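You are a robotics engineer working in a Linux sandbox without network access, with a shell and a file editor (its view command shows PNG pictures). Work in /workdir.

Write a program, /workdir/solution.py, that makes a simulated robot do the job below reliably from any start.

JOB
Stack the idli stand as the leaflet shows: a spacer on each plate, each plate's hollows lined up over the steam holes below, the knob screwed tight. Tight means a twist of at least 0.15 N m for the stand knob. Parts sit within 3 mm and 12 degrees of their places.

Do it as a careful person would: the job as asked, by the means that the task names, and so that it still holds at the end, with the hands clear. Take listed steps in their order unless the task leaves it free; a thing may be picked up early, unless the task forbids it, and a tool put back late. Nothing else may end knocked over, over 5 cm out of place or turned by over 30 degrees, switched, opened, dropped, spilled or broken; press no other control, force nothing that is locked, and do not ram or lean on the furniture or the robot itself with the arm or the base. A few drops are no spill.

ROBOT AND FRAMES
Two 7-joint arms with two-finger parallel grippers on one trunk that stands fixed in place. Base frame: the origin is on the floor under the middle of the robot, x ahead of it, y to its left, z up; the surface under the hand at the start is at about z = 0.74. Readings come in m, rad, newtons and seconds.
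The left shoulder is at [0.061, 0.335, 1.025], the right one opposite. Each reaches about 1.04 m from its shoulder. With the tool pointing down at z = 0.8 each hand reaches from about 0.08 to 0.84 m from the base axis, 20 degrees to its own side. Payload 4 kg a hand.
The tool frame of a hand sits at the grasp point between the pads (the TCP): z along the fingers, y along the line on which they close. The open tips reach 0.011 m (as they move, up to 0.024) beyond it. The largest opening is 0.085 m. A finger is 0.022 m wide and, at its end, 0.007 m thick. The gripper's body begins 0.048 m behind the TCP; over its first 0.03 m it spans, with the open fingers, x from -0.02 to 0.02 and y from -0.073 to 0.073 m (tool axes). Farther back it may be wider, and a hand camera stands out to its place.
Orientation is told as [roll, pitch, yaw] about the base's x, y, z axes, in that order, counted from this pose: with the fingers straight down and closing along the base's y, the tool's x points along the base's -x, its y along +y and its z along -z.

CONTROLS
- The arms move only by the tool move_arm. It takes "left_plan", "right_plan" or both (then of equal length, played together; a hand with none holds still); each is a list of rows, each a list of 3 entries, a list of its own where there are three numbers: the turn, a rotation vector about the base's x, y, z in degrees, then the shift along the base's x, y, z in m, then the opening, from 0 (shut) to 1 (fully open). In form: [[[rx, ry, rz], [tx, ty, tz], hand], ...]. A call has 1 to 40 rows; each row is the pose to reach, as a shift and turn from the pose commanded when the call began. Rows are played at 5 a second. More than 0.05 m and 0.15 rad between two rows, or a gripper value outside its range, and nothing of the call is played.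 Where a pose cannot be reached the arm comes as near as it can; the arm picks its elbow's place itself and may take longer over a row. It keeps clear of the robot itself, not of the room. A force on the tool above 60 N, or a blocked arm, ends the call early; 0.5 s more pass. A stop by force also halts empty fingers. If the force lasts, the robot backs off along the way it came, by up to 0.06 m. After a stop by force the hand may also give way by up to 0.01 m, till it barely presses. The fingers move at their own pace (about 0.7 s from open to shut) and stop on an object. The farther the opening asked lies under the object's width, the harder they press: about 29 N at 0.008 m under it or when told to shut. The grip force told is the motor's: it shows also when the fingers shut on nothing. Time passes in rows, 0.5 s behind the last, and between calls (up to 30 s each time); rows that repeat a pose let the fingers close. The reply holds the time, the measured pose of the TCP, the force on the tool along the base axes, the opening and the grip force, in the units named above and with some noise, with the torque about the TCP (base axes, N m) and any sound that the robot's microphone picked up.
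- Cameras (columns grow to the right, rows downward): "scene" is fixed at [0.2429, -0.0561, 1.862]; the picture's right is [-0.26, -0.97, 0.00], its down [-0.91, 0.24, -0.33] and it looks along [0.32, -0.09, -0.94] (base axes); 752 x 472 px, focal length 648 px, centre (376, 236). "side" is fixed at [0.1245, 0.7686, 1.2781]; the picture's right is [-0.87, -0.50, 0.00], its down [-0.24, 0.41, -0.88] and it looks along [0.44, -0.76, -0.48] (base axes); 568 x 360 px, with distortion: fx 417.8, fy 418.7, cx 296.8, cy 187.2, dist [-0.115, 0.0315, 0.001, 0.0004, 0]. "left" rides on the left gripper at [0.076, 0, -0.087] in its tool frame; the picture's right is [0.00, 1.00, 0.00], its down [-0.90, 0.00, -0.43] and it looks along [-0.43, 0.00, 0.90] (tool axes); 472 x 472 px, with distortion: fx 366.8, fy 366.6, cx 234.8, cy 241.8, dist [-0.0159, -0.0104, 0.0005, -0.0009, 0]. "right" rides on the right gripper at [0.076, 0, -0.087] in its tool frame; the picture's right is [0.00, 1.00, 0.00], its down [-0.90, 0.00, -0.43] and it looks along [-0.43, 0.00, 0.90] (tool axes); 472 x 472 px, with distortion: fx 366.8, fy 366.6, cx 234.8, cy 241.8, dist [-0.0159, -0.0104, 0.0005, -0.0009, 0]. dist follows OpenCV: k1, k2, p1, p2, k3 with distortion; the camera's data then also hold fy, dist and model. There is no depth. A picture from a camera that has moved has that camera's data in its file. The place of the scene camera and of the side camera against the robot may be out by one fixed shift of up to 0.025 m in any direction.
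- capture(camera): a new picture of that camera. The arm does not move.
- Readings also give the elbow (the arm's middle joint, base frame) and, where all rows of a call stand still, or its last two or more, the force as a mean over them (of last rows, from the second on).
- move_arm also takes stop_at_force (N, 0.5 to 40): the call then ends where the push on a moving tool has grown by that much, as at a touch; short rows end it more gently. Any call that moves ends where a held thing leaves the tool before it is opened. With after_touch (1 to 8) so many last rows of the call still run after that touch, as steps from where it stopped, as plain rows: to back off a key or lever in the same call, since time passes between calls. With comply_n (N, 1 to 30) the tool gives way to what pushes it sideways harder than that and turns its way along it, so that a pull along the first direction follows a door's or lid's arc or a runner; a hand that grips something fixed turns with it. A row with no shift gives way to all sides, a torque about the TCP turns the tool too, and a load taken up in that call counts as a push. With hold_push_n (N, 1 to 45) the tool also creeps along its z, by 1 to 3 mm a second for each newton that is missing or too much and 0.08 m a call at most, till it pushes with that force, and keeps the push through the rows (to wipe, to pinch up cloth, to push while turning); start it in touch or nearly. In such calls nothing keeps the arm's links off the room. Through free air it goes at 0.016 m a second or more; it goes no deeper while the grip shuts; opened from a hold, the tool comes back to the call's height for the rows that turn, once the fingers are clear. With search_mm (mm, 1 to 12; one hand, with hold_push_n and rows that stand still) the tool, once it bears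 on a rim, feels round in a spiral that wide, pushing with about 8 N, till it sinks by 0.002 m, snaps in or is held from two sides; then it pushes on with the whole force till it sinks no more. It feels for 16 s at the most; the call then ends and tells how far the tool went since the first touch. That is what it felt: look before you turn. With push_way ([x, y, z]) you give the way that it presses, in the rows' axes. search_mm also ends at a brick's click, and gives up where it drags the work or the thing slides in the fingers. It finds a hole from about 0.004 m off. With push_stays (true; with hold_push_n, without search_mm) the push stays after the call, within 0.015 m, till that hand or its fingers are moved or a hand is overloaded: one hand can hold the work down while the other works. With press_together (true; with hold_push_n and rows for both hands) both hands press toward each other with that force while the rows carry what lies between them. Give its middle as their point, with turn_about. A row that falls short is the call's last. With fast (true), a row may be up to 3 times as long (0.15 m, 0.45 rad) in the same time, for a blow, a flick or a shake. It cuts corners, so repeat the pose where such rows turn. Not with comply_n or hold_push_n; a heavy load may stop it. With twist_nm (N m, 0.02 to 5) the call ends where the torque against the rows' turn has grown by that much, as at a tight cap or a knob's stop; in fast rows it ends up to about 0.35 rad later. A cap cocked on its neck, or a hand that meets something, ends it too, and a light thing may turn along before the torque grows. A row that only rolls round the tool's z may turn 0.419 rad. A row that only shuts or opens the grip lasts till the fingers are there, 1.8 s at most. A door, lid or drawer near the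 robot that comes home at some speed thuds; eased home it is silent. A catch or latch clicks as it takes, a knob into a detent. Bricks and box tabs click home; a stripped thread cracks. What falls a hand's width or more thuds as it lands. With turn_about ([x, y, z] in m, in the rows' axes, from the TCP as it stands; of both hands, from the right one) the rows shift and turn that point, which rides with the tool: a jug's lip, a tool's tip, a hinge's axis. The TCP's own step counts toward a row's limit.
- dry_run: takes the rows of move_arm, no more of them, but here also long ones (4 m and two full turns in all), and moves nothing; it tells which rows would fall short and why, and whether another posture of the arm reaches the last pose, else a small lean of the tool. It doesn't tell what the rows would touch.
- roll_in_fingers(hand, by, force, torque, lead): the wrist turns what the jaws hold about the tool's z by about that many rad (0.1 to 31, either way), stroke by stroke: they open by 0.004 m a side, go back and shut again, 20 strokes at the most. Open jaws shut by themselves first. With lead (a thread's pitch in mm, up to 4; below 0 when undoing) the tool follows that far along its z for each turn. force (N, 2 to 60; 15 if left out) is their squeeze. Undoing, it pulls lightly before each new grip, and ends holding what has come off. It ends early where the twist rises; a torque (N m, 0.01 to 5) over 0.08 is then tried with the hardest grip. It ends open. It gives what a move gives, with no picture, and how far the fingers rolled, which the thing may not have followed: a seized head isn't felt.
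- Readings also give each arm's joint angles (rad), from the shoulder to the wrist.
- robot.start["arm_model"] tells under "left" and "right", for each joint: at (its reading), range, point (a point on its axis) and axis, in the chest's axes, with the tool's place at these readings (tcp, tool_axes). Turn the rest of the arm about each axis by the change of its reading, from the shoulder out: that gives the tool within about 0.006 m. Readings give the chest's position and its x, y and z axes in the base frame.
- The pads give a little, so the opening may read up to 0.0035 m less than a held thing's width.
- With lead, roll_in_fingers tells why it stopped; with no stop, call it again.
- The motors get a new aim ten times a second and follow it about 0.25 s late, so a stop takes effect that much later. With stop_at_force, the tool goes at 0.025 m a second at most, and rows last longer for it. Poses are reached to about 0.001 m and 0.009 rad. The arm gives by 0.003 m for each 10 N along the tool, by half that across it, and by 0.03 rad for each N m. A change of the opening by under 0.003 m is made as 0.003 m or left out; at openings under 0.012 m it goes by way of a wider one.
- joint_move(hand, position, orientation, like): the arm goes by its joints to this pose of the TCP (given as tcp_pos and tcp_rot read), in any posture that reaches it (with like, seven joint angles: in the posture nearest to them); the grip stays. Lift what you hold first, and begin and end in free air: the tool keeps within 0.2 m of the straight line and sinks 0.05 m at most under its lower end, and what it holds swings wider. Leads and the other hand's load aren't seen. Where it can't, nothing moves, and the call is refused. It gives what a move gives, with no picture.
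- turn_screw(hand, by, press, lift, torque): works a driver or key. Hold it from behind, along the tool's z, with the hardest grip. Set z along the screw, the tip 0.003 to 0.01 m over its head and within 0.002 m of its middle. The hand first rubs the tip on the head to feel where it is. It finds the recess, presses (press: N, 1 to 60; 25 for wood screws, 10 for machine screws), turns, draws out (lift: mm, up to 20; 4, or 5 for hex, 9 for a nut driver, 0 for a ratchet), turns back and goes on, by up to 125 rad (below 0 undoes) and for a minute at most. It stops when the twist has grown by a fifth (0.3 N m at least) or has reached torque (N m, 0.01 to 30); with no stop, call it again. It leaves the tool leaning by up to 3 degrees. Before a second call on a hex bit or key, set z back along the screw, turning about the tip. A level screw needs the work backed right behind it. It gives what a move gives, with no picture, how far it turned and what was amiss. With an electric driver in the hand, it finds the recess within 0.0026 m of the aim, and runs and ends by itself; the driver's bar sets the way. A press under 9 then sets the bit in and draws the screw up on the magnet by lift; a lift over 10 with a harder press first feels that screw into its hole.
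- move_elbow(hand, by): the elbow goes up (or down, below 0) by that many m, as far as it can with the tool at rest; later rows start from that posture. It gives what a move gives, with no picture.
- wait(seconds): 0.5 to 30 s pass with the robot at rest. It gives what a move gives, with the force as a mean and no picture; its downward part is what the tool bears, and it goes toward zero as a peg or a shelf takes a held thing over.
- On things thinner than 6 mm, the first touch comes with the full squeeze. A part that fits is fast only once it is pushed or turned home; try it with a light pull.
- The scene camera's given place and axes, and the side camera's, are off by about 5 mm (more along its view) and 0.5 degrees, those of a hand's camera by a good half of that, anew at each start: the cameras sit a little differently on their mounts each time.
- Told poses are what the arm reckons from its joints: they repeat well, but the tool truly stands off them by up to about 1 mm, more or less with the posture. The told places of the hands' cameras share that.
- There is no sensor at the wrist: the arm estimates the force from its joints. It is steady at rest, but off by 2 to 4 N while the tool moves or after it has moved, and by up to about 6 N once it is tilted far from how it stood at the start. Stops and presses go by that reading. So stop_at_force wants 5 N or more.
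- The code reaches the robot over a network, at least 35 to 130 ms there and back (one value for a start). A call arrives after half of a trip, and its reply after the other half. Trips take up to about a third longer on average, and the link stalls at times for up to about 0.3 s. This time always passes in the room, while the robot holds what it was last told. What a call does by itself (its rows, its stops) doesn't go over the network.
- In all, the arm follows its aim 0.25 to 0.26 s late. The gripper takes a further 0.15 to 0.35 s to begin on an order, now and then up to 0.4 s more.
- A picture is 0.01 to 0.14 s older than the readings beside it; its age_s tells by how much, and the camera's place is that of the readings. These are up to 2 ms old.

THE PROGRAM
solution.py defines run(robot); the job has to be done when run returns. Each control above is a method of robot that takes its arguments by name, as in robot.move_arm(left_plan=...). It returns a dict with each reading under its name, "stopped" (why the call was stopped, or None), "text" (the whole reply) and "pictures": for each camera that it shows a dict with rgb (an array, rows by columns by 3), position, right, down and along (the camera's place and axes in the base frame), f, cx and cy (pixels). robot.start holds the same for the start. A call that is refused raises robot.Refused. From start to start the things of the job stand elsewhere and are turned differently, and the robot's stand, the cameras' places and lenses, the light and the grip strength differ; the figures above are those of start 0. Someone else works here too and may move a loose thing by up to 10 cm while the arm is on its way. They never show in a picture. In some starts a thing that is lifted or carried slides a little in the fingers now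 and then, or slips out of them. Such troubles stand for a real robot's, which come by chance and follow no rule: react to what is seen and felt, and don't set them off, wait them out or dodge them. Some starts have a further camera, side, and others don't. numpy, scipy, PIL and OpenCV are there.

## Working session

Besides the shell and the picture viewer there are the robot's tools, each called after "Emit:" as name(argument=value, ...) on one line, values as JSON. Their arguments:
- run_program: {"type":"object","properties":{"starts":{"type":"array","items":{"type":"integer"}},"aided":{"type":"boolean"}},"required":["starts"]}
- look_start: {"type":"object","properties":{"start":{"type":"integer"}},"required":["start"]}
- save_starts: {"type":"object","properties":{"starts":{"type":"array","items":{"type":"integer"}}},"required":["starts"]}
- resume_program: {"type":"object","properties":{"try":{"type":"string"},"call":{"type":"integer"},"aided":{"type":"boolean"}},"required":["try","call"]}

Start 0 reads:
clock: 0.0
left_tcp_pos: [0.4492, 0.0992, 1.0502]
left_tcp_rot: [0.001, 0.0, 0.002]
left_ft_force: [0.0, 0.0, 0.0]
left_torque: [0.0, 0.0, 0.0]
left_width: 0.0851
left_grip_force: 0.1
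left_joint angles: [0.202, 0.396, -0.499, 1.4, 0.188, 1.395, 2.436]
left_elbow: [0.217, 0.3041, 1.4139]
right_tcp_pos: [0.4406, -0.3182, 1.0791]
right_tcp_rot: [0.0, 0.0, 0.002]
right_ft_force: [0.0, 0.0, 0.0]
right_torque: [0.0, 0.0, 0.0]
right_width: 0.0851
right_grip_force: 0.0
right_joint angles: [-0.89, 0.579, -1.55, 1.538, 0.579, 1.587, 2.496]
right_elbow: [0.193, -0.5119, 1.3799]
chest position: [-0.0001, -0.0, 1.0249]
chest axes: [[1.0, 0.0004, 0.0], [-0.0004, 1.0, 0.0], [0.0, 0.0, 1.0]]
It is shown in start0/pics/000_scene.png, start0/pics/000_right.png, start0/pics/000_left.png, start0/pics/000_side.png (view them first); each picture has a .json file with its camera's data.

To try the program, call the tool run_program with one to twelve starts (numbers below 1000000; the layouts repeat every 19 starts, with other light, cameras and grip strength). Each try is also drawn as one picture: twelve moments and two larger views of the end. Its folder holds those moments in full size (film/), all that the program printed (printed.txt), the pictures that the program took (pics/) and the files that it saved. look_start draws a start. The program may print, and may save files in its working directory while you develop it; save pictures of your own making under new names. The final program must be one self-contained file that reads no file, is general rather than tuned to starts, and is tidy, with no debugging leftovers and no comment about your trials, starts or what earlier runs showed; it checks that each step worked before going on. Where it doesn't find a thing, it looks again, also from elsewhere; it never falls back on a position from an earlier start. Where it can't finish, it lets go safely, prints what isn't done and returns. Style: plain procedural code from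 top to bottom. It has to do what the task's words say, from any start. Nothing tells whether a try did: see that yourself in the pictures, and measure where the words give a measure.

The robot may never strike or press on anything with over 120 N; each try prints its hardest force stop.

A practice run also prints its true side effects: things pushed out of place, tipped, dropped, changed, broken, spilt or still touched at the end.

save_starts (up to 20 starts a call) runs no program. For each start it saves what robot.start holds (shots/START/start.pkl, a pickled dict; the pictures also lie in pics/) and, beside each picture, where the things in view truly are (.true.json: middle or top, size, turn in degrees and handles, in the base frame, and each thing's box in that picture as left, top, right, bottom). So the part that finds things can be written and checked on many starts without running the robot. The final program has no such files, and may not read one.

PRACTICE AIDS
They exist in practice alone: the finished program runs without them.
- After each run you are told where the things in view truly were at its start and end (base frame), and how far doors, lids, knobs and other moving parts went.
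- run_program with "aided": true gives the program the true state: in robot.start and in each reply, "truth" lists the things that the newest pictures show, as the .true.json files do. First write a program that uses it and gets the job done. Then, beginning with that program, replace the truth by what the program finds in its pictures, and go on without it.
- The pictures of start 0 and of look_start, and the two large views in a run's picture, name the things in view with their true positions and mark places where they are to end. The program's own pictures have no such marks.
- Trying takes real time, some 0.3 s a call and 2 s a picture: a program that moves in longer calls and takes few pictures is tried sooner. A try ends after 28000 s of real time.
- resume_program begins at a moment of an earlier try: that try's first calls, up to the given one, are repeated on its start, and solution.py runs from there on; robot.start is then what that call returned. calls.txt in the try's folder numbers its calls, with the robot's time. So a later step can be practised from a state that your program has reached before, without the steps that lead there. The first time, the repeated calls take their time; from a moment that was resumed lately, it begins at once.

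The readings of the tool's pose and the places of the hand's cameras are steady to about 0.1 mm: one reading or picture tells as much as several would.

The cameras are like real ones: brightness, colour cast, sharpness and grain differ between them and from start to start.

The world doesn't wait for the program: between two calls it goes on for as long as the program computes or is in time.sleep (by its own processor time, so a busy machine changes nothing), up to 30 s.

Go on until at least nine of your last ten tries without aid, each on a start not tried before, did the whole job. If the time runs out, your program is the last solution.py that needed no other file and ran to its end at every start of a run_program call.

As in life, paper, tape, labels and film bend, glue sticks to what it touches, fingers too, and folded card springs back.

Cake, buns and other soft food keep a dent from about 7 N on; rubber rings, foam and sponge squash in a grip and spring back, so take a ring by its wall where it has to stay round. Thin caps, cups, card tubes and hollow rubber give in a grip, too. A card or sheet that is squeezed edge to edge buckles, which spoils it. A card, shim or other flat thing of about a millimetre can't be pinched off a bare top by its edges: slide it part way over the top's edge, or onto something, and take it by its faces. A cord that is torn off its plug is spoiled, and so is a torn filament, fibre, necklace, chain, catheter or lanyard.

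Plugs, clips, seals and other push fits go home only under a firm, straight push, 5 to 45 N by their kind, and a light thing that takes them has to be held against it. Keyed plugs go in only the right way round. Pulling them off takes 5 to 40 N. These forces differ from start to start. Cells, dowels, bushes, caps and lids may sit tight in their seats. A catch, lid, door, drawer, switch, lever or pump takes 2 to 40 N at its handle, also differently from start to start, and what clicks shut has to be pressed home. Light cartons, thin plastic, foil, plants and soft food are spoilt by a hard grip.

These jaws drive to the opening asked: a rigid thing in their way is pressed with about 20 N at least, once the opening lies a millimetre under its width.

```bash
cd /workdir; ls -laR . | head -50; for f in start0/pics/*.json; do echo $f; cat $f; echo; done; nproc; free -g; python3 -c "import cv2, scipy, numpy; print(cv2.__version__, scipy.__version__, numpy.__version__)"
```

```text
.:
total 16
drwxr-xr-x  4 agent agent 4096 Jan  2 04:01 .
drwxr-xr-x 22 root  root  4096 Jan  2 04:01 ..
drwxr-xr-x  2 agent agent 4096 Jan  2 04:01 pics
drwxr-xr-x  3 agent agent 4096 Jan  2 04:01 start0

./pics:
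total 8
drwxr-xr-x 2 agent agent 4096 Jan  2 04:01 .
drwxr-xr-x 4 agent agent 4096 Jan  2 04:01 ..

./start0:
total 12
drwxr-xr-x 3 agent agent 4096 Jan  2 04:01 .
drwxr-xr-x 4 agent agent 4096 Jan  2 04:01 ..
drwxr-xr-x 2 agent agent 4096 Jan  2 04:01 pics

./start0/pics:
total 1392
drwxr-xr-x 2 agent agent   4096 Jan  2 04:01 .
drwxr-xr-x 3 agent agent   4096 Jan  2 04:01 ..
-rw-r--r-- 1 agent agent    275 Jan  1  1970 000_left.json
-rw-r--r-- 1 agent agent 287865 Jan  1  1970 000_left.png
-rw-r--r-- 1 agent agent    274 Jan  1  1970 000_right.json
-rw-r--r-- 1 agent agent 295438 Jan  1  1970 000_right.png
-rw-r--r-- 1 agent agent    198 Jan  1  1970 000_scene.json
-rw-r--r-- 1 agent agent 514297 Jan  1  1970 000_scene.png
-rw-r--r-- 1 agent agent    274 Jan  1  1970 000_side.json
-rw-r--r-- 1 agent agent 292369 Jan  1  1970 000_side.png
start0/pics/000_left.json
{"position": [0.3729, 0.0991, 1.1368], "right": [-0.0016, 1.0, 0.0022], "down": [0.9029, 0.0005, 0.4299], "along": [0.4299, 0.0028, -0.9029], "f": 366.8, "cx": 234.8, "cy": 241.8, "fy": 366.6, "dist": [-0.0159, -0.0104, 0.0005, -0.0009, 0], "model": "radial", "age_s": 0.015}
start0/pics/000_right.json
{"position": [0.365, -0.3192, 1.1682], "right": [-0.0003, 1.0, 0.001], "down": [0.9024, -0.0001, 0.4309], "along": [0.4309, 0.001, -0.9024], "f": 366.8, "cx": 234.8, "cy": 241.8, "fy": 366.6, "dist": [-0.0159, -0.0104, 0.0005, -0.0009, 0], "model": "radial", "age_s": 0.039}
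start0/pics/000_scene.json
{"position": [0.2429, -0.0561, 1.862], "right": [-0.2583, -0.9661, 0.0], "down": [-0.9119, 0.2438, -0.3301], "along": [0.3189, -0.0852, -0.944], "f": 648.4, "cx": 376.0, "cy": 236.0, "age_s": 0.024}
start0/pics/000_side.json
{"position": [0.1245, 0.7686, 1.2781], "right": [-0.8684, -0.4958, 0.0], "down": [-0.2358, 0.413, -0.8797], "along": [0.4362, -0.7639, -0.4756], "f": 417.8, "cx": 296.8, "cy": 187.2, "fy": 418.7, "dist": [-0.115, 0.0315, 0.001, 0.0004, 0], "model": "radial", "age_s": 0.039}
2
               total        used        free      shared  buff/cache   available
Mem:               3           0           3           0           0           3
Swap:              0           0           0
4.12.0 1.16.1 2.3.5
```

View /workdir/start0/pics/000_scene.png

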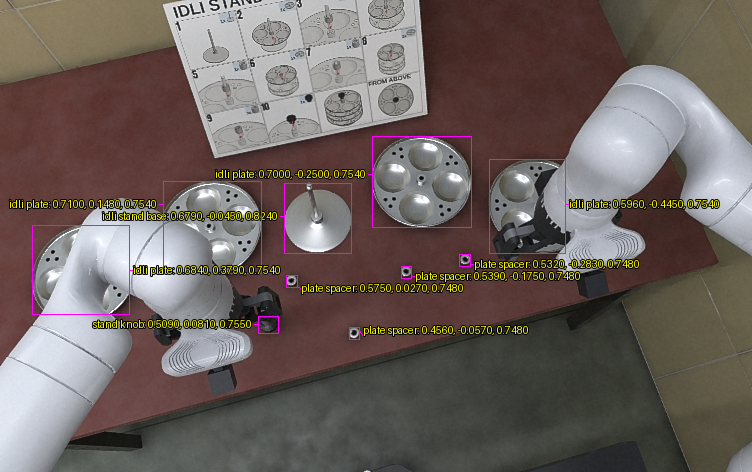

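View /workdir/start0/pics/000_right.png

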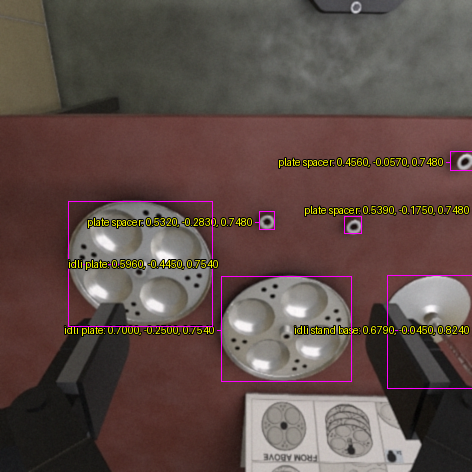

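View /workdir/start0/pics/000_left.png

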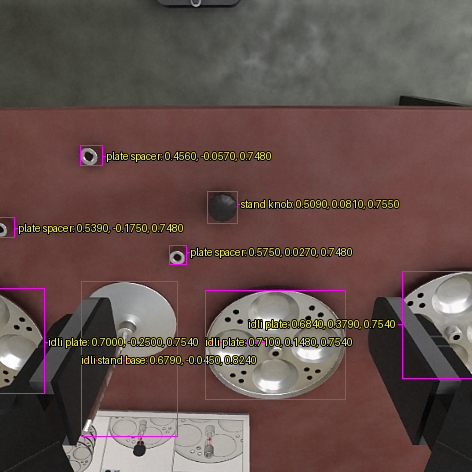

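View /workdir/start0/pics/000_side.png

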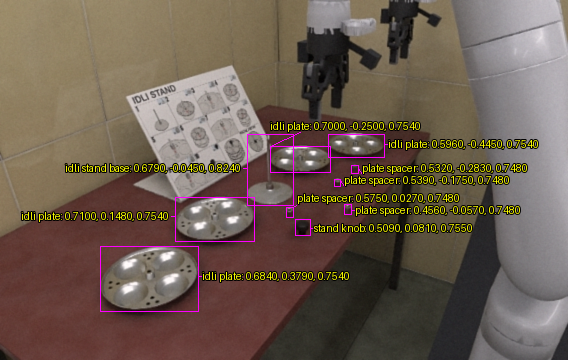

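Emit:
save_starts(starts=[0,1,2,3,4,5,6,7,8,9,10,11,12,13,14,15,16,17,18])

```text
shots/0: start.pkl, pics/000_scene.true.json, pics/000_right.true.json, pics/000_left.true.json, pics/000_side.true.json
shots/1: start.pkl, pics/000_scene.true.json, pics/000_right.true.json, pics/000_left.true.json, pics/000_side.true.json
shots/2: start.pkl, pics/000_scene.true.json, pics/000_right.true.json, pics/000_left.true.json, pics/000_side.true.json
shots/3: start.pkl, pics/000_scene.true.json, pics/000_right.true.json, pics/000_left.true.json, pics/000_side.true.json
shots/4: start.pkl, pics/000_scene.true.json, pics/000_right.true.json, pics/000_left.true.json, pics/000_side.true.json
shots/5: start.pkl, pics/000_scene.true.json, pics/000_right.true.json, pics/000_left.true.json, pics/000_side.true.json
shots/6: start.pkl, pics/000_scene.true.json, pics/000_right.true.json, pics/000_left.true.json, pics/000_side.true.json
shots/7: start.pkl, pics/000_scene.true.json, pics/000_right.true.json, pics/000_left.true.json, pics/000_side.true.json
shots/8: start.pkl, pics/000_scene.true.json, pics/000_right.true.json, pics/000_left.true.json, pics/000_side.true.json
shots/9: start.pkl, pics/000_scene.true.json, pics/000_right.true.json, pics/000_left.true.json, pics/000_side.true.json
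shots/10: start.pkl, pics/000_scene.true.json, pics/000_right.true.json, pics/000_left.true.json, pics/000_side.true.json
shots/11: start.pkl, pics/000_scene.true.json, pics/000_right.true.json, pics/000_left.true.json, pics/000_side.true.json
shots/12: start.pkl, pics/000_scene.true.json, pics/000_right.true.json, pics/000_left.true.json, pics/000_side.true.json
shots/13: start.pkl, pics/000_scene.true.json, pics/000_right.true.json, pics/000_left.true.json, pics/000_side.true.json
shots/14: start.pkl, pics/000_scene.true.json, pics/000_right.true.json, pics/000_left.true.json, pics/000_side.true.json
shots/15: start.pkl, pics/000_scene.true.json, pics/000_right.true.json, pics/000_left.true.json, pics/000_side.true.json
shots/16: start.pkl, pics/000_scene.true.json, pics/000_right.true.json, pics/000_left.true.json, pics/000_side.true.json
shots/17: start.pkl, pics/000_scene.true.json, pics/000_right.true.json, pics/000_left.true.json, pics/000_side.true.json
shots/18: start.pkl, pics/000_scene.true.json, pics/000_right.true.json, pics/000_left.true.json, pics/000_side.true.json
```

```bash
cd /workdir; ls shots/0 shots/0/pics; cat shots/0/pics/000_scene.true.json; python3 -c "
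import pickle
d=pickle.load(open('shots/0/start.pkl','rb'))
for k,v in d.items():
    if k=='pictures':
        for c,p in v.items(): print(c,{a:(b if a!='rgb' else b.shape) for a,b in p.items()})
    else: print(k,repr(v))
"
```

```text
shots/0:
pics
start.pkl

shots/0/pics:
000_left.json
000_left.png
000_left.true.json
000_right.json
000_right.png
000_right.true.json
000_scene.json
000_scene.png
000_scene.true.json
000_side.json
000_side.png
000_side.true.json
{"time_s": 0.0, "things": [{"name": "idli stand base", "centre": [0.679, -0.045, 0.824], "size": [0.124, 0.124, 0.168], "yaw": 95.0, "tilt": 0, "foot_top_z": [0.74, 0.908], "box": [284, 183, 351, 253]}, {"name": "idli plate", "centre": [0.71, 0.148, 0.754], "size": [0.185, 0.185, 0.028], "yaw": 94.0, "tilt": 0, "foot_top_z": [0.74, 0.768], "box": [163, 181, 261, 273]}, {"name": "plate spacer", "centre": [0.539, -0.175, 0.748], "size": [0.018, 0.017, 0.016], "yaw": 108.0, "tilt": 0, "foot_top_z": [0.74, 0.756], "box": [401, 266, 411, 278]}, {"name": "idli plate", "centre": [0.7, -0.25, 0.754], "size": [0.185, 0.185, 0.028], "yaw": 65.0, "tilt": 0, "foot_top_z": [0.74, 0.768], "box": [372, 136, 471, 227]}, {"name": "plate spacer", "centre": [0.575, 0.027, 0.748], "size": [0.018, 0.017, 0.016], "yaw": -140.0, "tilt": 0, "foot_top_z": [0.74, 0.756], "box": [286, 275, 297, 287]}, {"name": "idli plate", "centre": [0.684, 0.379, 0.754], "size": [0.185, 0.185, 0.028], "yaw": 5.0, "tilt": 0, "foot_top_z": [0.74, 0.768], "box": [32, 225, 129, 314]}, {"name": "plate spacer", "centre": [0.532, -0.283, 0.748], "size": [0.018, 0.017, 0.016], "yaw": 133.0, "tilt": 0, "foot_top_z": [0.74, 0.756], "box": [459, 254, 470, 266]}, {"name": "idli plate", "centre": [0.596, -0.445, 0.754], "size": [0.185, 0.185, 0.028], "yaw": 119.0, "tilt":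 0, "foot_top_z": [0.74, 0.768], "box": [489, 159, 565, 253]}, {"name": "plate spacer", "centre": [0.456, -0.057, 0.748], "size": [0.018, 0.017, 0.016], "yaw": -15.0, "tilt": 0, "foot_top_z": [0.74, 0.756], "box": [349, 327, 359, 339]}, {"name": "stand knob", "centre": [0.509, 0.081, 0.755], "size": [0.032, 0.032, 0.031], "yaw": -61.0, "tilt": 0, "foot_top_z": [0.74, 0.771], "box": [258, 316, 278, 333]}]}stopped None
text 'clock: 0.0\nleft_tcp_pos: [0.4492, 0.0992, 1.0502]\nleft_tcp_rot: [0.001, 0.0, 0.002]\nleft_ft_force: [0.0, 0.0, 0.0]\nleft_torque: [0.0, 0.0, 0.0]\nleft_width: 0.0851\nleft_grip_force: 0.1\nleft_joint angles: [0.202, 0.396, -0.499, 1.4, 0.188, 1.395, 2.436]\nleft_elbow: [0.217, 0.3041, 1.4139]\nright_tcp_pos: [0.4406, -0.3182, 1.0791]\nright_tcp_rot: [0.0, 0.0, 0.002]\nright_ft_force: [0.0, 0.0, 0.0]\nright_torque: [0.0, 0.0, 0.0]\nright_width: 0.0851\nright_grip_force: 0.0\nright_joint angles: [-0.89, 0.579, -1.55, 1.538, 0.579, 1.587, 2.496]\nright_elbow: [0.193, -0.5119, 1.3799]\nchest position: [-0.0001, -0.0, 1.0249]\nchest axes: [[1.0, 0.0004, 0.0], [-0.0004, 1.0, 0.0], [0.0, 0.0, 1.0]]'
clock 0.0
left_tcp_pos [0.4492, 0.0992, 1.0502]
left_tcp_rot [0.001, 0.0, 0.002]
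left_ft_force [0.0, 0.0, 0.0]
left_torque [0.0, 0.0, 0.0]
left_width 0.0851
left_grip_force 0.1
left_joint angles [0.202, 0.396, -0.499, 1.4, 0.188, 1.395, 2.436]
left_elbow [0.217, 0.3041, 1.4139]
right_tcp_pos [0.4406, -0.3182, 1.0791]
right_tcp_rot [0.0, 0.0, 0.002]
right_ft_force [0.0, 0.0, 0.0]
right_torque [0.0, 0.0, 0.0]
right_width 0.0851
right_grip_force 0.0
right_joint angles [-0.89, 0.579, -1.55, 1.538, 0.579, 1.587, 2.496]
right_elbow [0.193, -0.5119, 1.3799]
chest position [-0.0001, -0.0, 1.0249]
chest axes [[1.0, 0.0004, 0.0], [-0.0004, 1.0, 0.0], [0.0, 0.0, 1.0]]
scene {'position': array([ 0.2429, -0.0561,  1.862 ]), 'right': array([-0.2583, -0.9661,  0.    ]), 'down': array([-0.9119,  0.2438, -0.3301]), 'along': array([ 0.3189, -0.0852, -0.944 ]), 'f': 648.4, 'cx': 376.0, 'cy': 236.0, 'age_s': 0.024, 'rgb': (472, 752, 3)}
right {'position': array([ 0.365 , -0.3192,  1.1682]), 'right': array([-3.e-04,  1.e+00,  1.e-03]), 'down': array([ 9.024e-01, -1.000e-04,  4.309e-01]), 'along': array([ 0.4309,  0.001 , -0.9024]), 'f': 366.8, 'cx': 234.8, 'cy': 241.8, 'fy': 366.6, 'dist': array([-0.0159, -0.0104,  0.0005, -0.0009,  0.    ]), 'model': 'radial', 'age_s': 0.039, 'rgb': (472, 472, 3)}
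left {'position': array([0.3729, 0.0991, 1.1368]), 'right': array([-0.0016,  1.    ,  0.0022]), 'down': array([9.029e-01, 5.000e-04, 4.299e-01]), 'along': array([ 0.4299,  0.0028, -0.9029]), 'f': 366.8, 'cx': 234.8, 'cy': 241.8, 'fy': 366.6, 'dist': array([-0.0159, -0.0104,  0.0005, -0.0009,  0.    ]), 'model': 'radial', 'age_s': 0.015, 'rgb': (472, 472, 3)}
side {'position': array([0.1245, 0.7686, 1.2781]), 'right': array([-0.8684, -0.4958,  0.    ]), 'down': array([-0.2358,  0.413 , -0.8797]), 'along': array([ 0.4362, -0.7639, -0.4756]), 'f': 417.8, 'cx': 296.8, 'cy': 187.2, 'fy': 418.7, 'dist': array([-0.115 ,  0.0315,  0.001 ,  0.0004,  0.    ]), 'model': 'radial', 'age_s': 0.039, 'rgb': (360, 568, 3)}
arm_model {'left': {'at': [0.20281, 0.39619, -0.49934, 1.4001, 0.18919, 1.39399, 2.43683], 'range': [[-3.05433, 3.05433], [-2.19911, 2.19911], [-3.05433, 3.05433], [0.03491, 2.53073], [-3.05433, 3.05433], [-2.04204, 2.04204], [-3.05433, 3.05433]], 'point': [[0.06, 0.33, -0.1284], [0.0611, 0.3353, 0.0], [0.1419, 0.3251, 0.1941], [0.2175, 0.3039, 0.3893], [0.3702, 0.1664, 0.3536], [0.4496, 0.0988, 0.3348], [0.4494, 0.0989, 0.1674]], 'axis': [[0.0, 0.0, -1.0], [0.2015, 0.9795, 0.0], [0.378, -0.0778, 0.9225], [0.6095, 0.7709, -0.1848], [0.7509, -0.6362, -0.1772], [0.6465, 0.763, 0.0003], [-0.0008, 0.001, -1.0]], 'slides': [False, False, False, False, False, False, False], 'tcp': [0.4493, 0.099, 0.0253], 'tool_axes': [[-1.0, -0.0018, 0.0008], [-0.0018, 1.0, 0.001], [-0.0008, 0.001, -1.0]]}, 'right': {'at': [-0.88925, 0.5798, -1.5502, 1.53798, 0.57997, 1.5865, 2.49582], 'range': [[-3.05433, 3.05433], [-2.19911, 2.19911], [-3.05433, 3.05433], [0.03491, 2.53073], [-3.05433, 3.05433], [-2.04204, 2.04204], [-3.05433, 3.05433]], 'point': [[0.06, -0.33, -0.1284], [0.0558, -0.3334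, 0.0], [0.1235, -0.4269, 0.176], [0.1929, -0.5122, 0.3555], [0.356, -0.3825, 0.3623], [0.4404, -0.3185, 0.364], [0.4404, -0.3184, 0.1966]], 'axis': [[0.0, 0.0, 1.0], [0.7766, 0.63, 0.0], [-0.3452, 0.4255, -0.8365], [-0.5109, 0.6625, 0.5478], [-0.7982, -0.6022, -0.0161], [-0.6023, 0.7983, -0.0002], [-0.0004, 0.0, 1.0]], 'slides': [False, False, False, False, False, False, False], 'tcp': [0.4404, -0.3184, 0.0545], 'tool_axes': [[-1.0, -0.0006, -0.0004], [-0.0006, 1.0, 0.0], [0.0004, 0.0, -1.0]]}}
```

```bash
cd /workdir; python3 -c "
import pickle,json,glob
import numpy as np
for s in range(19):
    d=pickle.load(open(f'shots/{s}/start.pkl','rb'))
    print('start',s,list(d['pictures']), 'L',d['left_tcp_pos'],d['left_tcp_rot'],'R',d['right_tcp_pos'],d['right_tcp_rot'], d['chest position'])
    print('   scene',d['pictures']['scene']['position'],d['pictures']['scene']['f'],d['pictures']['scene']['rgb'].shape, 'dist' in d['pictures']['scene'],'hand f',d['pictures']['left']['f'],d['pictures']['left']['rgb'].shape)
    th={}
    for f in glob.glob(f'shots/{s}/pics/*.true.json'):
        for t in json.load(open(f))['things']:
            th[(t['name'],tuple(t['centre']))]=t
    for k in sorted(th):
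        t=th[k]; print('     ',t['name'],t['centre'],t['size'],t['yaw'],t['foot_top_z'],{a:b for a,b in t.items() if a not in ('name','centre','size','yaw','foot_top_z','box','tilt')})
"
```

```text
start 0 ['scene', 'right', 'left', 'side'] L [0.4492, 0.0992, 1.0502] [0.001, 0.0, 0.002] R [0.4406, -0.3182, 1.0791] [0.0, 0.0, 0.002] [-0.0001, -0.0, 1.0249]
   scene [ 0.2429 -0.0561  1.862 ] 648.4 (472, 752, 3) False hand f 366.8 (472, 472, 3)
      idli plate [0.596, -0.445, 0.754] [0.185, 0.185, 0.028] 119.0 [0.74, 0.768] {}
      idli plate [0.684, 0.379, 0.754] [0.185, 0.185, 0.028] 5.0 [0.74, 0.768] {}
      idli plate [0.7, -0.25, 0.754] [0.185, 0.185, 0.028] 65.0 [0.74, 0.768] {}
      idli plate [0.71, 0.148, 0.754] [0.185, 0.185, 0.028] 94.0 [0.74, 0.768] {}
      idli stand base [0.679, -0.045, 0.824] [0.124, 0.124, 0.168] 95.0 [0.74, 0.908] {}
      plate spacer [0.456, -0.057, 0.748] [0.018, 0.017, 0.016] -15.0 [0.74, 0.756] {}
      plate spacer [0.532, -0.283, 0.748] [0.018, 0.017, 0.016] 133.0 [0.74, 0.756] {}
      plate spacer [0.539, -0.175, 0.748] [0.018, 0.017, 0.016] 108.0 [0.74, 0.756] {}
      plate spacer [0.575, 0.027, 0.748] [0.018, 0.017, 0.016] -140.0 [0.74, 0.756] {}
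      stand knob [0.509, 0.081, 0.755] [0.032, 0.032, 0.031] -61.0 [0.74, 0.771] {}
start 1 ['scene', 'right', 'left', 'side'] L [0.5054, 0.1987, 1.0404] [0.0, 0.002, 0.0] R [0.5134, -0.274, 1.0227] [0.0, -0.004, 0.0] [-0.0, -0.0001, 1.0251]
   scene [0.8978 0.4541 1.6931] 545.6 (472, 752, 3) False hand f 366.8 (472, 472, 3)
      idli plate [0.434, -0.391, 0.754] [0.185, 0.185, 0.028] 89.0 [0.74, 0.768] {}
      idli plate [0.528, 0.44, 0.754] [0.185, 0.185, 0.028] 138.0 [0.74, 0.768] {}
      idli plate [0.62, 0.147, 0.754] [0.185, 0.185, 0.028] 92.0 [0.74, 0.768] {}
      idli plate [0.656, -0.268, 0.754] [0.185, 0.185, 0.028] 180.0 [0.74, 0.768] {}
      idli stand base [0.638, -0.058, 0.824] [0.124, 0.124, 0.168] 8.0 [0.74, 0.908] {}
      idli stand leaflet [0.876, -0.132, 0.873] [0.42, 0.193, 0.265] -86.0 [0.74, 1.005] {}
      plate spacer [0.372, -0.176, 0.748] [0.018, 0.017, 0.016] 5.0 [0.74, 0.756] {}
      plate spacer [0.459, 0.126, 0.748] [0.018, 0.017, 0.016] -60.0 [0.74, 0.756] {}
      plate spacer [0.473, -0.073, 0.748] [0.018, 0.017, 0.016] 101.0 [0.74, 0.756] {}
      plate spacer [0.478, 0.082, 0.748] [0.018, 0.017, 0.016] -150.0 [0.74, 0.756] {}
      stand knob [0.478, -0.179, 0.755] [0.032, 0.032, 0.031] 40.0 [0.74, 0.771] {}
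start 2 ['scene', 'right', 'left', 'side'] L [0.4502, 0.0939, 1.0315] [0.002, -0.002, 0.003] R [0.455, -0.2976, 1.0466] [0.0, 0.0, 0.0] [-0.0, 0.0, 1.0247]
   scene [0.1656 0.8829 1.6705] 648.4 (472, 752, 3) False hand f 366.8 (472, 472, 3)
      idli plate [0.547, 0.255, 0.754] [0.185, 0.185, 0.028] 123.0 [0.74, 0.768] {}
      idli plate [0.551, -0.438, 0.754] [0.185, 0.185, 0.028] 93.0 [0.74, 0.768] {}
      idli plate [0.712, 0.129, 0.754] [0.185, 0.185, 0.028] 91.0 [0.74, 0.768] {}
      idli plate [0.719, -0.316, 0.754] [0.185, 0.185, 0.028] 57.0 [0.74, 0.768] {}
      idli stand base [0.663, -0.085, 0.824] [0.124, 0.124, 0.168] 91.0 [0.74, 0.908] {}
      plate spacer [0.467, -0.298, 0.748] [0.018, 0.017, 0.016] 177.0 [0.74, 0.756] {}
      plate spacer [0.509, -0.002, 0.748] [0.018, 0.017, 0.016] -18.0 [0.74, 0.756] {}
      plate spacer [0.511, 0.069, 0.748] [0.018, 0.017, 0.016] 75.0 [0.74, 0.756] {}
      plate spacer [0.547, -0.187, 0.748] [0.018, 0.017, 0.016] 156.0 [0.74, 0.756] {}
      stand knob [0.488, -0.11, 0.755] [0.032, 0.032, 0.031] 132.0 [0.74, 0.771] {}
start 3 ['scene', 'right', 'left', 'side'] L [0.4568, 0.0521, 0.9855] [0.0, 0.0, 0.0] R [0.443, -0.3155, 1.0465] [0.0, -0.002, -0.002] [-0.0002, -0.0001, 1.025]
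   scene [-0.1902 -0.5349  1.6158] 648.4 (472, 752, 3) False hand f 366.8 (472, 472, 3)
      idli plate [0.418, 0.41, 0.754] [0.185, 0.185, 0.028] 59.0 [0.74, 0.768] {}
      idli plate [0.471, -0.463, 0.754] [0.185, 0.185, 0.028] 116.0 [0.74, 0.768] {}
      idli plate [0.535, 0.148, 0.754] [0.185, 0.185, 0.028] 88.0 [0.74, 0.768] {}
      idli plate [0.55, -0.25, 0.754] [0.185, 0.185, 0.028] 65.0 [0.74, 0.768] {}
      idli stand base [0.495, -0.038, 0.824] [0.124, 0.124, 0.168] 91.0 [0.74, 0.908] {}
      idli stand leaflet [0.815, -0.051, 0.873] [0.42, 0.193, 0.265] -98.0 [0.74, 1.005] {}
      plate spacer [0.297, -0.279, 0.748] [0.018, 0.017, 0.016] -135.0 [0.74, 0.756] {}
      plate spacer [0.357, -0.119, 0.748] [0.018, 0.017, 0.016] -52.0 [0.74, 0.756] {}
      plate spacer [0.369, -0.173, 0.748] [0.018, 0.017, 0.016] 0.0 [0.74, 0.756] {}
      plate spacer [0.639, -0.085, 0.748] [0.018, 0.017, 0.016] 13.0 [0.74, 0.756] {}
      stand knob [0.328, 0.014, 0.755] [0.032, 0.032, 0.031] -134.0 [0.74, 0.771] {}
start 4 ['scene', 'right', 'left', 'side'] L [0.484, 0.2465, 1.0664] [0.0, 0.0, 0.0] R [0.5082, -0.1935, 1.0295] [0.0, 0.0, 0.0] [-0.0001, 0.0001, 1.0247]
   scene [0.6623 0.7154 1.4417] 582.1 (472, 752, 3) False hand f 366.8 (472, 472, 3)
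      idli plate [0.434, -0.386, 0.754] [0.185, 0.185, 0.028] 96.0 [0.74, 0.768] {}
      idli plate [0.447, 0.305, 0.754] [0.185, 0.185, 0.028] 123.0 [0.74, 0.768] {}
      idli plate [0.617, 0.165, 0.754] [0.185, 0.185, 0.028] 102.0 [0.74, 0.768] {}
      idli plate [0.625, -0.262, 0.754] [0.185, 0.185, 0.028] 87.0 [0.74, 0.768] {}
      idli stand base [0.552, -0.046, 0.824] [0.124, 0.124, 0.168] 86.0 [0.74, 0.908] {}
      idli stand leaflet [0.864, -0.016, 0.873] [0.42, 0.193, 0.265] -86.0 [0.74, 1.005] {}
      plate spacer [0.391, 0.145, 0.748] [0.018, 0.017, 0.016] 88.0 [0.74, 0.756] {}
      plate spacer [0.418, -0.03, 0.748] [0.018, 0.017, 0.016] 102.0 [0.74, 0.756] {}
      plate spacer [0.452, -0.193, 0.748] [0.018, 0.017, 0.016] -115.0 [0.74, 0.756] {}
      plate spacer [0.46, 0.13, 0.748] [0.018, 0.017, 0.016] -90.0 [0.74, 0.756] {}
      stand knob [0.464, 0.083, 0.755] [0.032, 0.032, 0.031] -42.0 [0.74, 0.771] {}
start 5 ['scene', 'right', 'left', 'side'] L [0.5061, 0.1986, 1.0269] [0.0, -0.002, 0.002] R [0.4079, -0.2119, 1.0893] [0.002, -0.002, 0.0] [0.0001, -0.0002, 1.0249]
   scene [0.9303 0.6346 1.4681] 574.8 (472, 752, 3) False hand f 366.8 (472, 472, 3)
      idli plate [0.547, 0.305, 0.754] [0.185, 0.185, 0.028] 123.0 [0.74, 0.768] {}
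      idli plate [0.579, -0.494, 0.754] [0.185, 0.185, 0.028] 2.0 [0.74, 0.768] {}
      idli plate [0.692, 0.149, 0.754] [0.185, 0.185, 0.028] 99.0 [0.74, 0.768] {}
      idli plate [0.701, -0.249, 0.754] [0.185, 0.185, 0.028] 67.0 [0.74, 0.768] {}
      idli stand base [0.641, -0.041, 0.824] [0.124, 0.124, 0.168] 86.0 [0.74, 0.908] {}
      plate spacer [0.489, -0.243, 0.748] [0.018, 0.017, 0.016] 14.0 [0.74, 0.756] {}
      plate spacer [0.498, -0.032, 0.748] [0.018, 0.017, 0.016] 121.0 [0.74, 0.756] {}
      plate spacer [0.547, 0.072, 0.748] [0.018, 0.017, 0.016] -169.0 [0.74, 0.756] {}
      plate spacer [0.562, 0.126, 0.748] [0.018, 0.017, 0.016] -83.0 [0.74, 0.756] {}
      stand knob [0.505, -0.178, 0.755] [0.032, 0.032, 0.031] -29.0 [0.74, 0.771] {}
start 6 ['scene', 'right', 'left', 'side'] L [0.4759, 0.2617, 1.057] [0.0, 0.0, 0.0] R [0.5118, -0.1823, 1.04] [0.0, 0.0, -0.002] [-0.0, -0.0001, 1.0247]
   scene [ 0.1763 -0.032   1.868 ] 611.5 (472, 752, 3) False hand f 366.8 (472, 472, 3)
      idli plate [0.387, -0.358, 0.754] [0.185, 0.185, 0.028] 98.0 [0.74, 0.768] {}
      idli plate [0.388, 0.448, 0.754] [0.185, 0.185, 0.028] 74.0 [0.74, 0.768] {}
      idli plate [0.55, -0.2, 0.754] [0.185, 0.185, 0.028] 65.0 [0.74, 0.768] {}
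      idli plate [0.582, 0.199, 0.754] [0.185, 0.185, 0.028] 94.0 [0.74, 0.768] {}
      idli stand base [0.47, 0.007, 0.824] [0.124, 0.124, 0.168] -180.0 [0.74, 0.908] {}
      idli stand leaflet [0.816, 0.104, 0.873] [0.42, 0.193, 0.265] -95.0 [0.74, 1.005] {}
      plate spacer [0.386, 0.291, 0.748] [0.018, 0.017, 0.016] 165.0 [0.74, 0.756] {}
      plate spacer [0.531, 0.388, 0.748] [0.018, 0.017, 0.016] 7.0 [0.74, 0.756] {}
      plate spacer [0.585, 0.057, 0.748] [0.018, 0.017, 0.016] -117.0 [0.74, 0.756] {}
      plate spacer [0.607, -0.395, 0.748] [0.018, 0.017, 0.016] -21.0 [0.74, 0.756] {}
      stand knob [0.328, -0.071, 0.755] [0.032, 0.032, 0.031] 127.0 [0.74, 0.771] {}
start 7 ['scene', 'right', 'left', 'side'] L [0.4871, 0.2407, 1.0519] [-0.002, 0.0, 0.002] R [0.5231, -0.1486, 0.9949] [0.0, -0.002, 0.0] [-0.0001, -0.0002, 1.0251]
   scene [ 0.2722 -0.1796  1.9089] 627.2 (472, 752, 3) False hand f 366.8 (472, 472, 3)
      idli plate [0.441, -0.442, 0.754] [0.185, 0.185, 0.028] -4.0 [0.74, 0.768] {}
      idli plate [0.463, 0.46, 0.754] [0.185, 0.185, 0.028] 129.0 [0.74, 0.768] {}
      idli plate [0.569, -0.165, 0.754] [0.185, 0.185, 0.028] 74.0 [0.74, 0.768] {}
      idli plate [0.599, 0.254, 0.754] [0.185, 0.185, 0.028] 94.0 [0.74, 0.768] {}
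      idli stand base [0.578, 0.058, 0.824] [0.124, 0.124, 0.168] 95.0 [0.74, 0.908] {}
      idli stand leaflet [0.867, -0.022, 0.873] [0.42, 0.193, 0.265] -87.0 [0.74, 1.005] {}
      plate spacer [0.343, 0.06, 0.748] [0.018, 0.017, 0.016] 173.0 [0.74, 0.756] {}
      plate spacer [0.349, 0.013, 0.748] [0.018, 0.017, 0.016] 68.0 [0.74, 0.756] {}
      plate spacer [0.422, -0.169, 0.748] [0.018, 0.017, 0.016] 141.0 [0.74, 0.756] {}
      plate spacer [0.447, 0.175, 0.748] [0.018, 0.017, 0.016] -53.0 [0.74, 0.756] {}
      stand knob [0.476, 0.078, 0.755] [0.032, 0.032, 0.031] 90.0 [0.74, 0.771] {}
start 8 ['scene', 'right', 'left', 'side'] L [0.4774, 0.2599, 1.0324] [0.0, 0.0, 0.0] R [0.4293, -0.1632, 1.074] [0.0, 0.0, 0.002] [0.0001, 0.0001, 1.0248]
   scene [ 0.8675 -0.66    1.3991] 523.2 (472, 752, 3) False hand f 366.8 (472, 472, 3)
      idli plate [0.397, 0.355, 0.754] [0.185, 0.185, 0.028] 123.0 [0.74, 0.768] {}
      idli plate [0.41, -0.36, 0.754] [0.185, 0.185, 0.028] 103.0 [0.74, 0.768] {}
      idli plate [0.55, -0.2, 0.754] [0.185, 0.185, 0.028] 65.0 [0.74, 0.768] {}
      idli plate [0.568, 0.242, 0.754] [0.185, 0.185, 0.028] 98.0 [0.74, 0.768] {}
      idli stand base [0.51, 0.0, 0.824] [0.124, 0.124, 0.168] 90.0 [0.74, 0.908] {}
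      idli stand leaflet [0.809, 0.094, 0.873] [0.42, 0.193, 0.265] -85.0 [0.74, 1.005] {}
      plate spacer [0.329, 0.072, 0.748] [0.018, 0.017, 0.016] 5.0 [0.74, 0.756] {}
      plate spacer [0.334, 0.124, 0.748] [0.018, 0.017, 0.016] 143.0 [0.74, 0.756] {}
      plate spacer [0.358, -0.064, 0.748] [0.018, 0.017, 0.016] -16.0 [0.74, 0.756] {}
      plate spacer [0.621, -0.014, 0.748] [0.018, 0.017, 0.016] 81.0 [0.74, 0.756] {}
      stand knob [0.352, -0.194, 0.755] [0.032, 0.032, 0.031] -37.0 [0.74, 0.771] {}
start 9 ['scene', 'right', 'left', 'side'] L [0.4553, 0.2985, 1.0427] [0.0, -0.002, 0.002] R [0.5271, -0.1336, 1.0052] [0.0, 0.0, 0.0] [0.0003, -0.0001, 1.0248]
   scene [0.0206 0.7741 1.424 ] 648.4 (472, 752, 3) False hand f 366.8 (472, 472, 3)
      idli plate [0.565, -0.337, 0.754] [0.185, 0.185, 0.028] 85.0 [0.74, 0.768] {}
      idli plate [0.658, 0.253, 0.754] [0.185, 0.185, 0.028] 89.0 [0.74, 0.768] {}
      idli plate [0.679, 0.515, 0.754] [0.185, 0.185, 0.028] -84.0 [0.74, 0.768] {}
      idli plate [0.7, -0.15, 0.754] [0.185, 0.185, 0.028] 65.0 [0.74, 0.768] {}
      idli stand base [0.66, 0.05, 0.824] [0.124, 0.124, 0.168] 90.0 [0.74, 0.908] {}
      plate spacer [0.45, 0.127, 0.748] [0.018, 0.017, 0.016] -51.0 [0.74, 0.756] {}
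      plate spacer [0.49, -0.18, 0.748] [0.018, 0.017, 0.016] -12.0 [0.74, 0.756] {}
      plate spacer [0.533, 0.361, 0.748] [0.018, 0.017, 0.016] -115.0 [0.74, 0.756] {}
      plate spacer [0.56, 0.001, 0.748] [0.018, 0.017, 0.016] -27.0 [0.74, 0.756] {}
      stand knob [0.484, 0.005, 0.755] [0.032, 0.032, 0.031] -150.0 [0.74, 0.771] {}
start 10 ['scene', 'right', 'left', 'side'] L [0.5288, 0.1249, 0.9852] [0.0, 0.0, 0.0] R [0.5039, -0.373, 1.0421] [0.0, -0.001, 0.0] [0.0001, -0.0001, 1.0247]
   scene [ 0.1061 -0.6323  1.7   ] 648.4 (472, 752, 3) False hand f 366.8 (472, 472, 3)
      idli plate [0.398, 0.325, 0.754] [0.185, 0.185, 0.028] 119.0 [0.74, 0.768] {}
      idli plate [0.514, -0.503, 0.754] [0.185, 0.185, 0.028] 179.0 [0.74, 0.768] {}
      idli plate [0.577, 0.232, 0.754] [0.185, 0.185, 0.028] 103.0 [0.74, 0.768] {}
      idli plate [0.605, -0.235, 0.754] [0.185, 0.185, 0.028] -93.0 [0.74, 0.768] {}
      idli stand base [0.472, -0.012, 0.824] [0.124, 0.124, 0.168] 18.0 [0.74, 0.908] {}
      idli stand leaflet [0.833, -0.048, 0.873] [0.42, 0.193, 0.265] -91.0 [0.74, 1.005] {}
      plate spacer [0.321, -0.047, 0.748] [0.018, 0.017, 0.016] -167.0 [0.74, 0.756] {}
      plate spacer [0.337, -0.227, 0.748] [0.018, 0.017, 0.016] -11.0 [0.74, 0.756] {}
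      plate spacer [0.364, -0.019, 0.748] [0.018, 0.017, 0.016] 95.0 [0.74, 0.756] {}
      plate spacer [0.585, -0.05, 0.748] [0.018, 0.017, 0.016] 146.0 [0.74, 0.756] {}
      stand knob [0.429, -0.149, 0.755] [0.032, 0.032, 0.031] -17.0 [0.74, 0.771] {}
start 11 ['scene', 'right', 'left', 'side'] L [0.4608, 0.2873, 1.037] [0.0, 0.002, 0.005] R [0.5271, -0.1321, 0.9912] [0.0, 0.0, 0.002] [0.0, -0.0, 1.0248]
   scene [0.3985 1.0362 1.0703] 623.0 (472, 752, 3) False hand f 366.8 (472, 472, 3)
      idli plate [0.545, 0.449, 0.754] [0.185, 0.185, 0.028] 119.0 [0.74, 0.768] {}
      idli plate [0.567, -0.37, 0.754] [0.185, 0.185, 0.028] 117.0 [0.74, 0.768] {}
      idli plate [0.65, -0.15, 0.754] [0.185, 0.185, 0.028] 65.0 [0.74, 0.768] {}
      idli plate [0.661, 0.28, 0.754] [0.185, 0.185, 0.028] 110.0 [0.74, 0.768] {}
      idli stand base [0.603, 0.06, 0.824] [0.124, 0.124, 0.168] 93.0 [0.74, 0.908] {}
      plate spacer [0.403, 0.074, 0.748] [0.018, 0.017, 0.016] 3.0 [0.74, 0.756] {}
      plate spacer [0.454, -0.118, 0.748] [0.018, 0.017, 0.016] 18.0 [0.74, 0.756] {}
      plate spacer [0.474, 0.051, 0.748] [0.018, 0.017, 0.016] -97.0 [0.74, 0.756] {}
      plate spacer [0.5, 0.119, 0.748] [0.018, 0.017, 0.016] -151.0 [0.74, 0.756] {}
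      stand knob [0.721, 0.068, 0.755] [0.032, 0.032, 0.031] -112.0 [0.74, 0.771] {}
start 12 ['scene', 'right', 'left', 'side'] L [0.5167, 0.1676, 1.0382] [0.0, 0.0, 0.0] R [0.4622, -0.2854, 1.0804] [0.0, -0.002, 0.002] [0.0001, -0.0, 1.025]
   scene [ 0.2785 -0.6619  1.5703] 537.7 (472, 752, 3) False hand f 366.8 (472, 472, 3)
      idli plate [0.496, -0.407, 0.754] [0.185, 0.185, 0.028] 92.0 [0.74, 0.768] {}
      idli plate [0.529, 0.326, 0.754] [0.185, 0.185, 0.028] 118.0 [0.74, 0.768] {}
      idli plate [0.68, 0.173, 0.754] [0.185, 0.185, 0.028] 112.0 [0.74, 0.768] {}
      idli plate [0.697, -0.254, 0.754] [0.185, 0.185, 0.028] 76.0 [0.74, 0.768] {}
      idli stand base [0.716, -0.043, 0.824] [0.124, 0.124, 0.168] -1.0 [0.74, 0.908] {}
      plate spacer [0.428, -0.073, 0.748] [0.018, 0.017, 0.016] -74.0 [0.74, 0.756] {}
      plate spacer [0.515, -0.173, 0.748] [0.018, 0.017, 0.016] 129.0 [0.74, 0.756] {}
      plate spacer [0.518, -0.058, 0.748] [0.018, 0.017, 0.016] 136.0 [0.74, 0.756] {}
      plate spacer [0.524, -0.233, 0.748] [0.018, 0.017, 0.016] -177.0 [0.74, 0.756] {}
      stand knob [0.43, -0.157, 0.755] [0.032, 0.032, 0.031] -165.0 [0.74, 0.771] {}
start 13 ['scene', 'right', 'left', 'side'] L [0.4637, 0.2838, 1.0255] [0.0, 0.0, 0.002] R [0.5043, -0.2036, 1.0132] [0.0, -0.002, -0.002] [-0.0001, -0.0, 1.025]
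   scene [0.8898 0.4712 1.7208] 648.4 (472, 752, 3) False hand f 366.8 (472, 472, 3)
      idli plate [0.447, 0.405, 0.754] [0.185, 0.185, 0.028] 123.0 [0.74, 0.768] {}
      idli plate [0.553, -0.419, 0.754] [0.185, 0.185, 0.028] -26.0 [0.74, 0.768] {}
      idli plate [0.581, -0.161, 0.754] [0.185, 0.185, 0.028] 77.0 [0.74, 0.768] {}
      idli plate [0.605, 0.27, 0.754] [0.185, 0.185, 0.028] 112.0 [0.74, 0.768] {}
      idli stand base [0.581, 0.053, 0.824] [0.124, 0.124, 0.168] 87.0 [0.74, 0.908] {}
      plate spacer [0.368, 0.045, 0.748] [0.018, 0.017, 0.016] 40.0 [0.74, 0.756] {}
      plate spacer [0.401, -0.075, 0.748] [0.018, 0.017, 0.016] -99.0 [0.74, 0.756] {}
      plate spacer [0.429, 0.073, 0.748] [0.018, 0.017, 0.016] -105.0 [0.74, 0.756] {}
      plate spacer [0.456, 0.011, 0.748] [0.018, 0.017, 0.016] 177.0 [0.74, 0.756] {}
      stand knob [0.418, 0.231, 0.755] [0.032, 0.032, 0.031] 168.0 [0.74, 0.771] {}
start 14 ['scene', 'right', 'left', 'side'] L [0.4388, 0.1366, 1.0833] [0.0, 0.0, 0.002] R [0.4729, -0.2686, 1.0755] [0.0, -0.002, 0.0] [0.0001, 0.0001, 1.0247]
   scene [0.2798 0.7694 1.4363] 504.0 (472, 752, 3) False hand f 366.8 (472, 472, 3)
      idli plate [0.465, 0.348, 0.754] [0.185, 0.185, 0.028] 157.0 [0.74, 0.768] {}
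      idli plate [0.485, -0.513, 0.754] [0.185, 0.185, 0.028] 109.0 [0.74, 0.768] {}
      idli plate [0.605, -0.306, 0.754] [0.185, 0.185, 0.028] 63.0 [0.74, 0.768] {}
      idli plate [0.616, 0.093, 0.754] [0.185, 0.185, 0.028] 101.0 [0.74, 0.768] {}
      idli stand base [0.56, -0.1, 0.824] [0.124, 0.124, 0.168] 90.0 [0.74, 0.908] {}
      plate spacer [0.369, -0.187, 0.748] [0.018, 0.017, 0.016] -134.0 [0.74, 0.756] {}
      plate spacer [0.383, -0.06, 0.748] [0.018, 0.017, 0.016] -160.0 [0.74, 0.756] {}
      plate spacer [0.394, 0.0, 0.748] [0.018, 0.017, 0.016] -62.0 [0.74, 0.756] {}
      plate spacer [0.438, 0.058, 0.748] [0.018, 0.017, 0.016] 165.0 [0.74, 0.756] {}
      stand knob [0.446, 0.002, 0.755] [0.032, 0.032, 0.031] -50.0 [0.74, 0.771] {}
start 15 ['scene', 'right', 'left', 'side'] L [0.52, 0.1563, 1.0209] [-0.002, 0.002, 0.002] R [0.4884, -0.2366, 1.0015] [0.004, 0.002, 0.002] [0.0, 0.0001, 1.025]
   scene [0.6339 0.8107 1.425 ] 558.4 (472, 752, 3) False hand f 366.8 (472, 472, 3)
      idli plate [0.394, 0.372, 0.754] [0.185, 0.185, 0.028] 125.0 [0.74, 0.768] {}
      idli plate [0.482, -0.417, 0.754] [0.185, 0.185, 0.028] 85.0 [0.74, 0.768] {}
      idli plate [0.55, -0.2, 0.754] [0.185, 0.185, 0.028] 65.0 [0.74, 0.768] {}
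      idli plate [0.57, 0.216, 0.754] [0.185, 0.185, 0.028] 93.0 [0.74, 0.768] {}
      idli stand base [0.534, 0.007, 0.824] [0.124, 0.124, 0.168] 95.0 [0.74, 0.908] {}
      idli stand leaflet [0.835, -0.03, 0.873] [0.42, 0.193, 0.265] -83.0 [0.74, 1.005] {}
      plate spacer [0.358, -0.176, 0.748] [0.018, 0.017, 0.016] -131.0 [0.74, 0.756] {}
      plate spacer [0.371, 0.051, 0.748] [0.018, 0.017, 0.016] 72.0 [0.74, 0.756] {}
      plate spacer [0.4, 0.118, 0.748] [0.018, 0.017, 0.016] 109.0 [0.74, 0.756] {}
      plate spacer [0.426, -0.031, 0.748] [0.018, 0.017, 0.016] 137.0 [0.74, 0.756] {}
      stand knob [0.366, -0.015, 0.755] [0.032, 0.032, 0.031] 95.0 [0.74, 0.771] {}
start 16 ['scene', 'right', 'left', 'side'] L [0.4473, 0.1059, 1.0588] [0.0, 0.0, -0.002] R [0.4569, -0.2944, 1.0638] [0.002, 0.0, 0.0] [0.0001, -0.0, 1.0249]
   scene [-0.025   1.006   1.6667] 648.4 (472, 752, 3) False hand f 366.8 (472, 472, 3)
      idli plate [0.397, 0.355, 0.754] [0.185, 0.185, 0.028] 123.0 [0.74, 0.768] {}
      idli plate [0.483, -0.388, 0.754] [0.185, 0.185, 0.028] 70.0 [0.74, 0.768] {}
      idli plate [0.55, -0.2, 0.754] [0.185, 0.185, 0.028] 65.0 [0.74, 0.768] {}
      idli plate [0.561, 0.228, 0.754] [0.185, 0.185, 0.028] 72.0 [0.74, 0.768] {}
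      idli stand base [0.445, 0.002, 0.824] [0.124, 0.124, 0.168] 180.0 [0.74, 0.908] {}
      idli stand leaflet [0.827, 0.053, 0.873] [0.42, 0.193, 0.265] -95.0 [0.74, 1.005] {}
      plate spacer [0.305, -0.083, 0.748] [0.018, 0.017, 0.016] -46.0 [0.74, 0.756] {}
      plate spacer [0.327, -0.036, 0.748] [0.018, 0.017, 0.016] -142.0 [0.74, 0.756] {}
      plate spacer [0.331, 0.159, 0.748] [0.018, 0.017, 0.016] -68.0 [0.74, 0.756] {}
      plate spacer [0.361, -0.218, 0.748] [0.018, 0.017, 0.016] -116.0 [0.74, 0.756] {}
      stand knob [0.361, 0.107, 0.755] [0.032, 0.032, 0.031] -13.0 [0.74, 0.771] {}
start 17 ['scene', 'right', 'left', 'side'] L [0.4796, 0.2548, 1.0741] [0.0, 0.0, 0.0] R [0.4351, -0.1497, 1.0598] [0.0, -0.002, 0.002] [0.0001, -0.0001, 1.0249]
   scene [0.0164 0.8095 1.4102] 552.9 (472, 752, 3) False hand f 366.8 (472, 472, 3)
      idli plate [0.445, -0.309, 0.754] [0.185, 0.185, 0.028] 18.0 [0.74, 0.768] {}
      idli plate [0.531, 0.503, 0.754] [0.185, 0.185, 0.028] 10.0 [0.74, 0.768] {}
      idli plate [0.547, 0.233, 0.754] [0.185, 0.185, 0.028] 96.0 [0.74, 0.768] {}
      idli plate [0.68, -0.246, 0.754] [0.185, 0.185, 0.028] 3.0 [0.74, 0.768] {}
      idli stand base [0.544, 0.038, 0.824] [0.124, 0.124, 0.168] 104.0 [0.74, 0.908] {}
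      idli stand leaflet [0.826, 0.148, 0.873] [0.42, 0.193, 0.265] -88.0 [0.74, 1.005] {}
      plate spacer [0.41, 0.033, 0.748] [0.018, 0.017, 0.016] 126.0 [0.74, 0.756] {}
      plate spacer [0.44, 0.361, 0.748] [0.018, 0.017, 0.016] 146.0 [0.74, 0.756] {}
      plate spacer [0.465, -0.132, 0.748] [0.018, 0.017, 0.016] 124.0 [0.74, 0.756] {}
      plate spacer [0.674, -0.008, 0.748] [0.018, 0.017, 0.016] 162.0 [0.74, 0.756] {}
      stand knob [0.365, 0.162, 0.755] [0.032, 0.032, 0.031] -145.0 [0.74, 0.771] {}
start 18 ['scene', 'right', 'left', 'side'] L [0.4479, 0.1043, 1.0895] [0.0, 0.0, 0.002] R [0.4145, -0.1982, 1.0745] [0.0, 0.0, 0.002] [-0.0001, 0.0, 1.0248]
   scene [ 0.2857 -0.7343  1.6132] 556.8 (472, 752, 3) False hand f 366.8 (472, 472, 3)
      idli plate [0.459, 0.379, 0.754] [0.185, 0.185, 0.028] -161.0 [0.74, 0.768] {}
      idli plate [0.465, -0.452, 0.754] [0.185, 0.185, 0.028] 76.0 [0.74, 0.768] {}
      idli plate [0.522, 0.123, 0.754] [0.185, 0.185, 0.028] 90.0 [0.74, 0.768] {}
      idli plate [0.6, -0.297, 0.754] [0.185, 0.185, 0.028] 65.0 [0.74, 0.768] {}
      idli stand base [0.566, -0.096, 0.824] [0.124, 0.124, 0.168] 89.0 [0.74, 0.908] {}
      plate spacer [0.346, 0.039, 0.748] [0.018, 0.017, 0.016] -30.0 [0.74, 0.756] {}
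      plate spacer [0.399, 0.086, 0.748] [0.018, 0.017, 0.016] 4.0 [0.74, 0.756] {}
      plate spacer [0.4, -0.147, 0.748] [0.018, 0.017, 0.016] 122.0 [0.74, 0.756] {}
      plate spacer [0.424, -0.099, 0.748] [0.018, 0.017, 0.016] -13.0 [0.74, 0.756] {}
      stand knob [0.414, -0.285, 0.755] [0.032, 0.032, 0.031] -160.0 [0.74, 0.771] {}
```

```bash
cd /workdir; mkdir -p v; python3 -c "
import cv2,numpy as np
for g,ss in enumerate([range(0,6),range(6,12),range(12,18)]):
    ims=[cv2.resize(cv2.imread(f'shots/{s}/pics/000_scene.png'),(752,472)) for s in ss]
    cv2.imwrite(f'v/scenes{g}.png',np.vstack([np.hstack(ims[i:i+2]) for i in (0,2,4)]))
"
```

```text
(no output)
```

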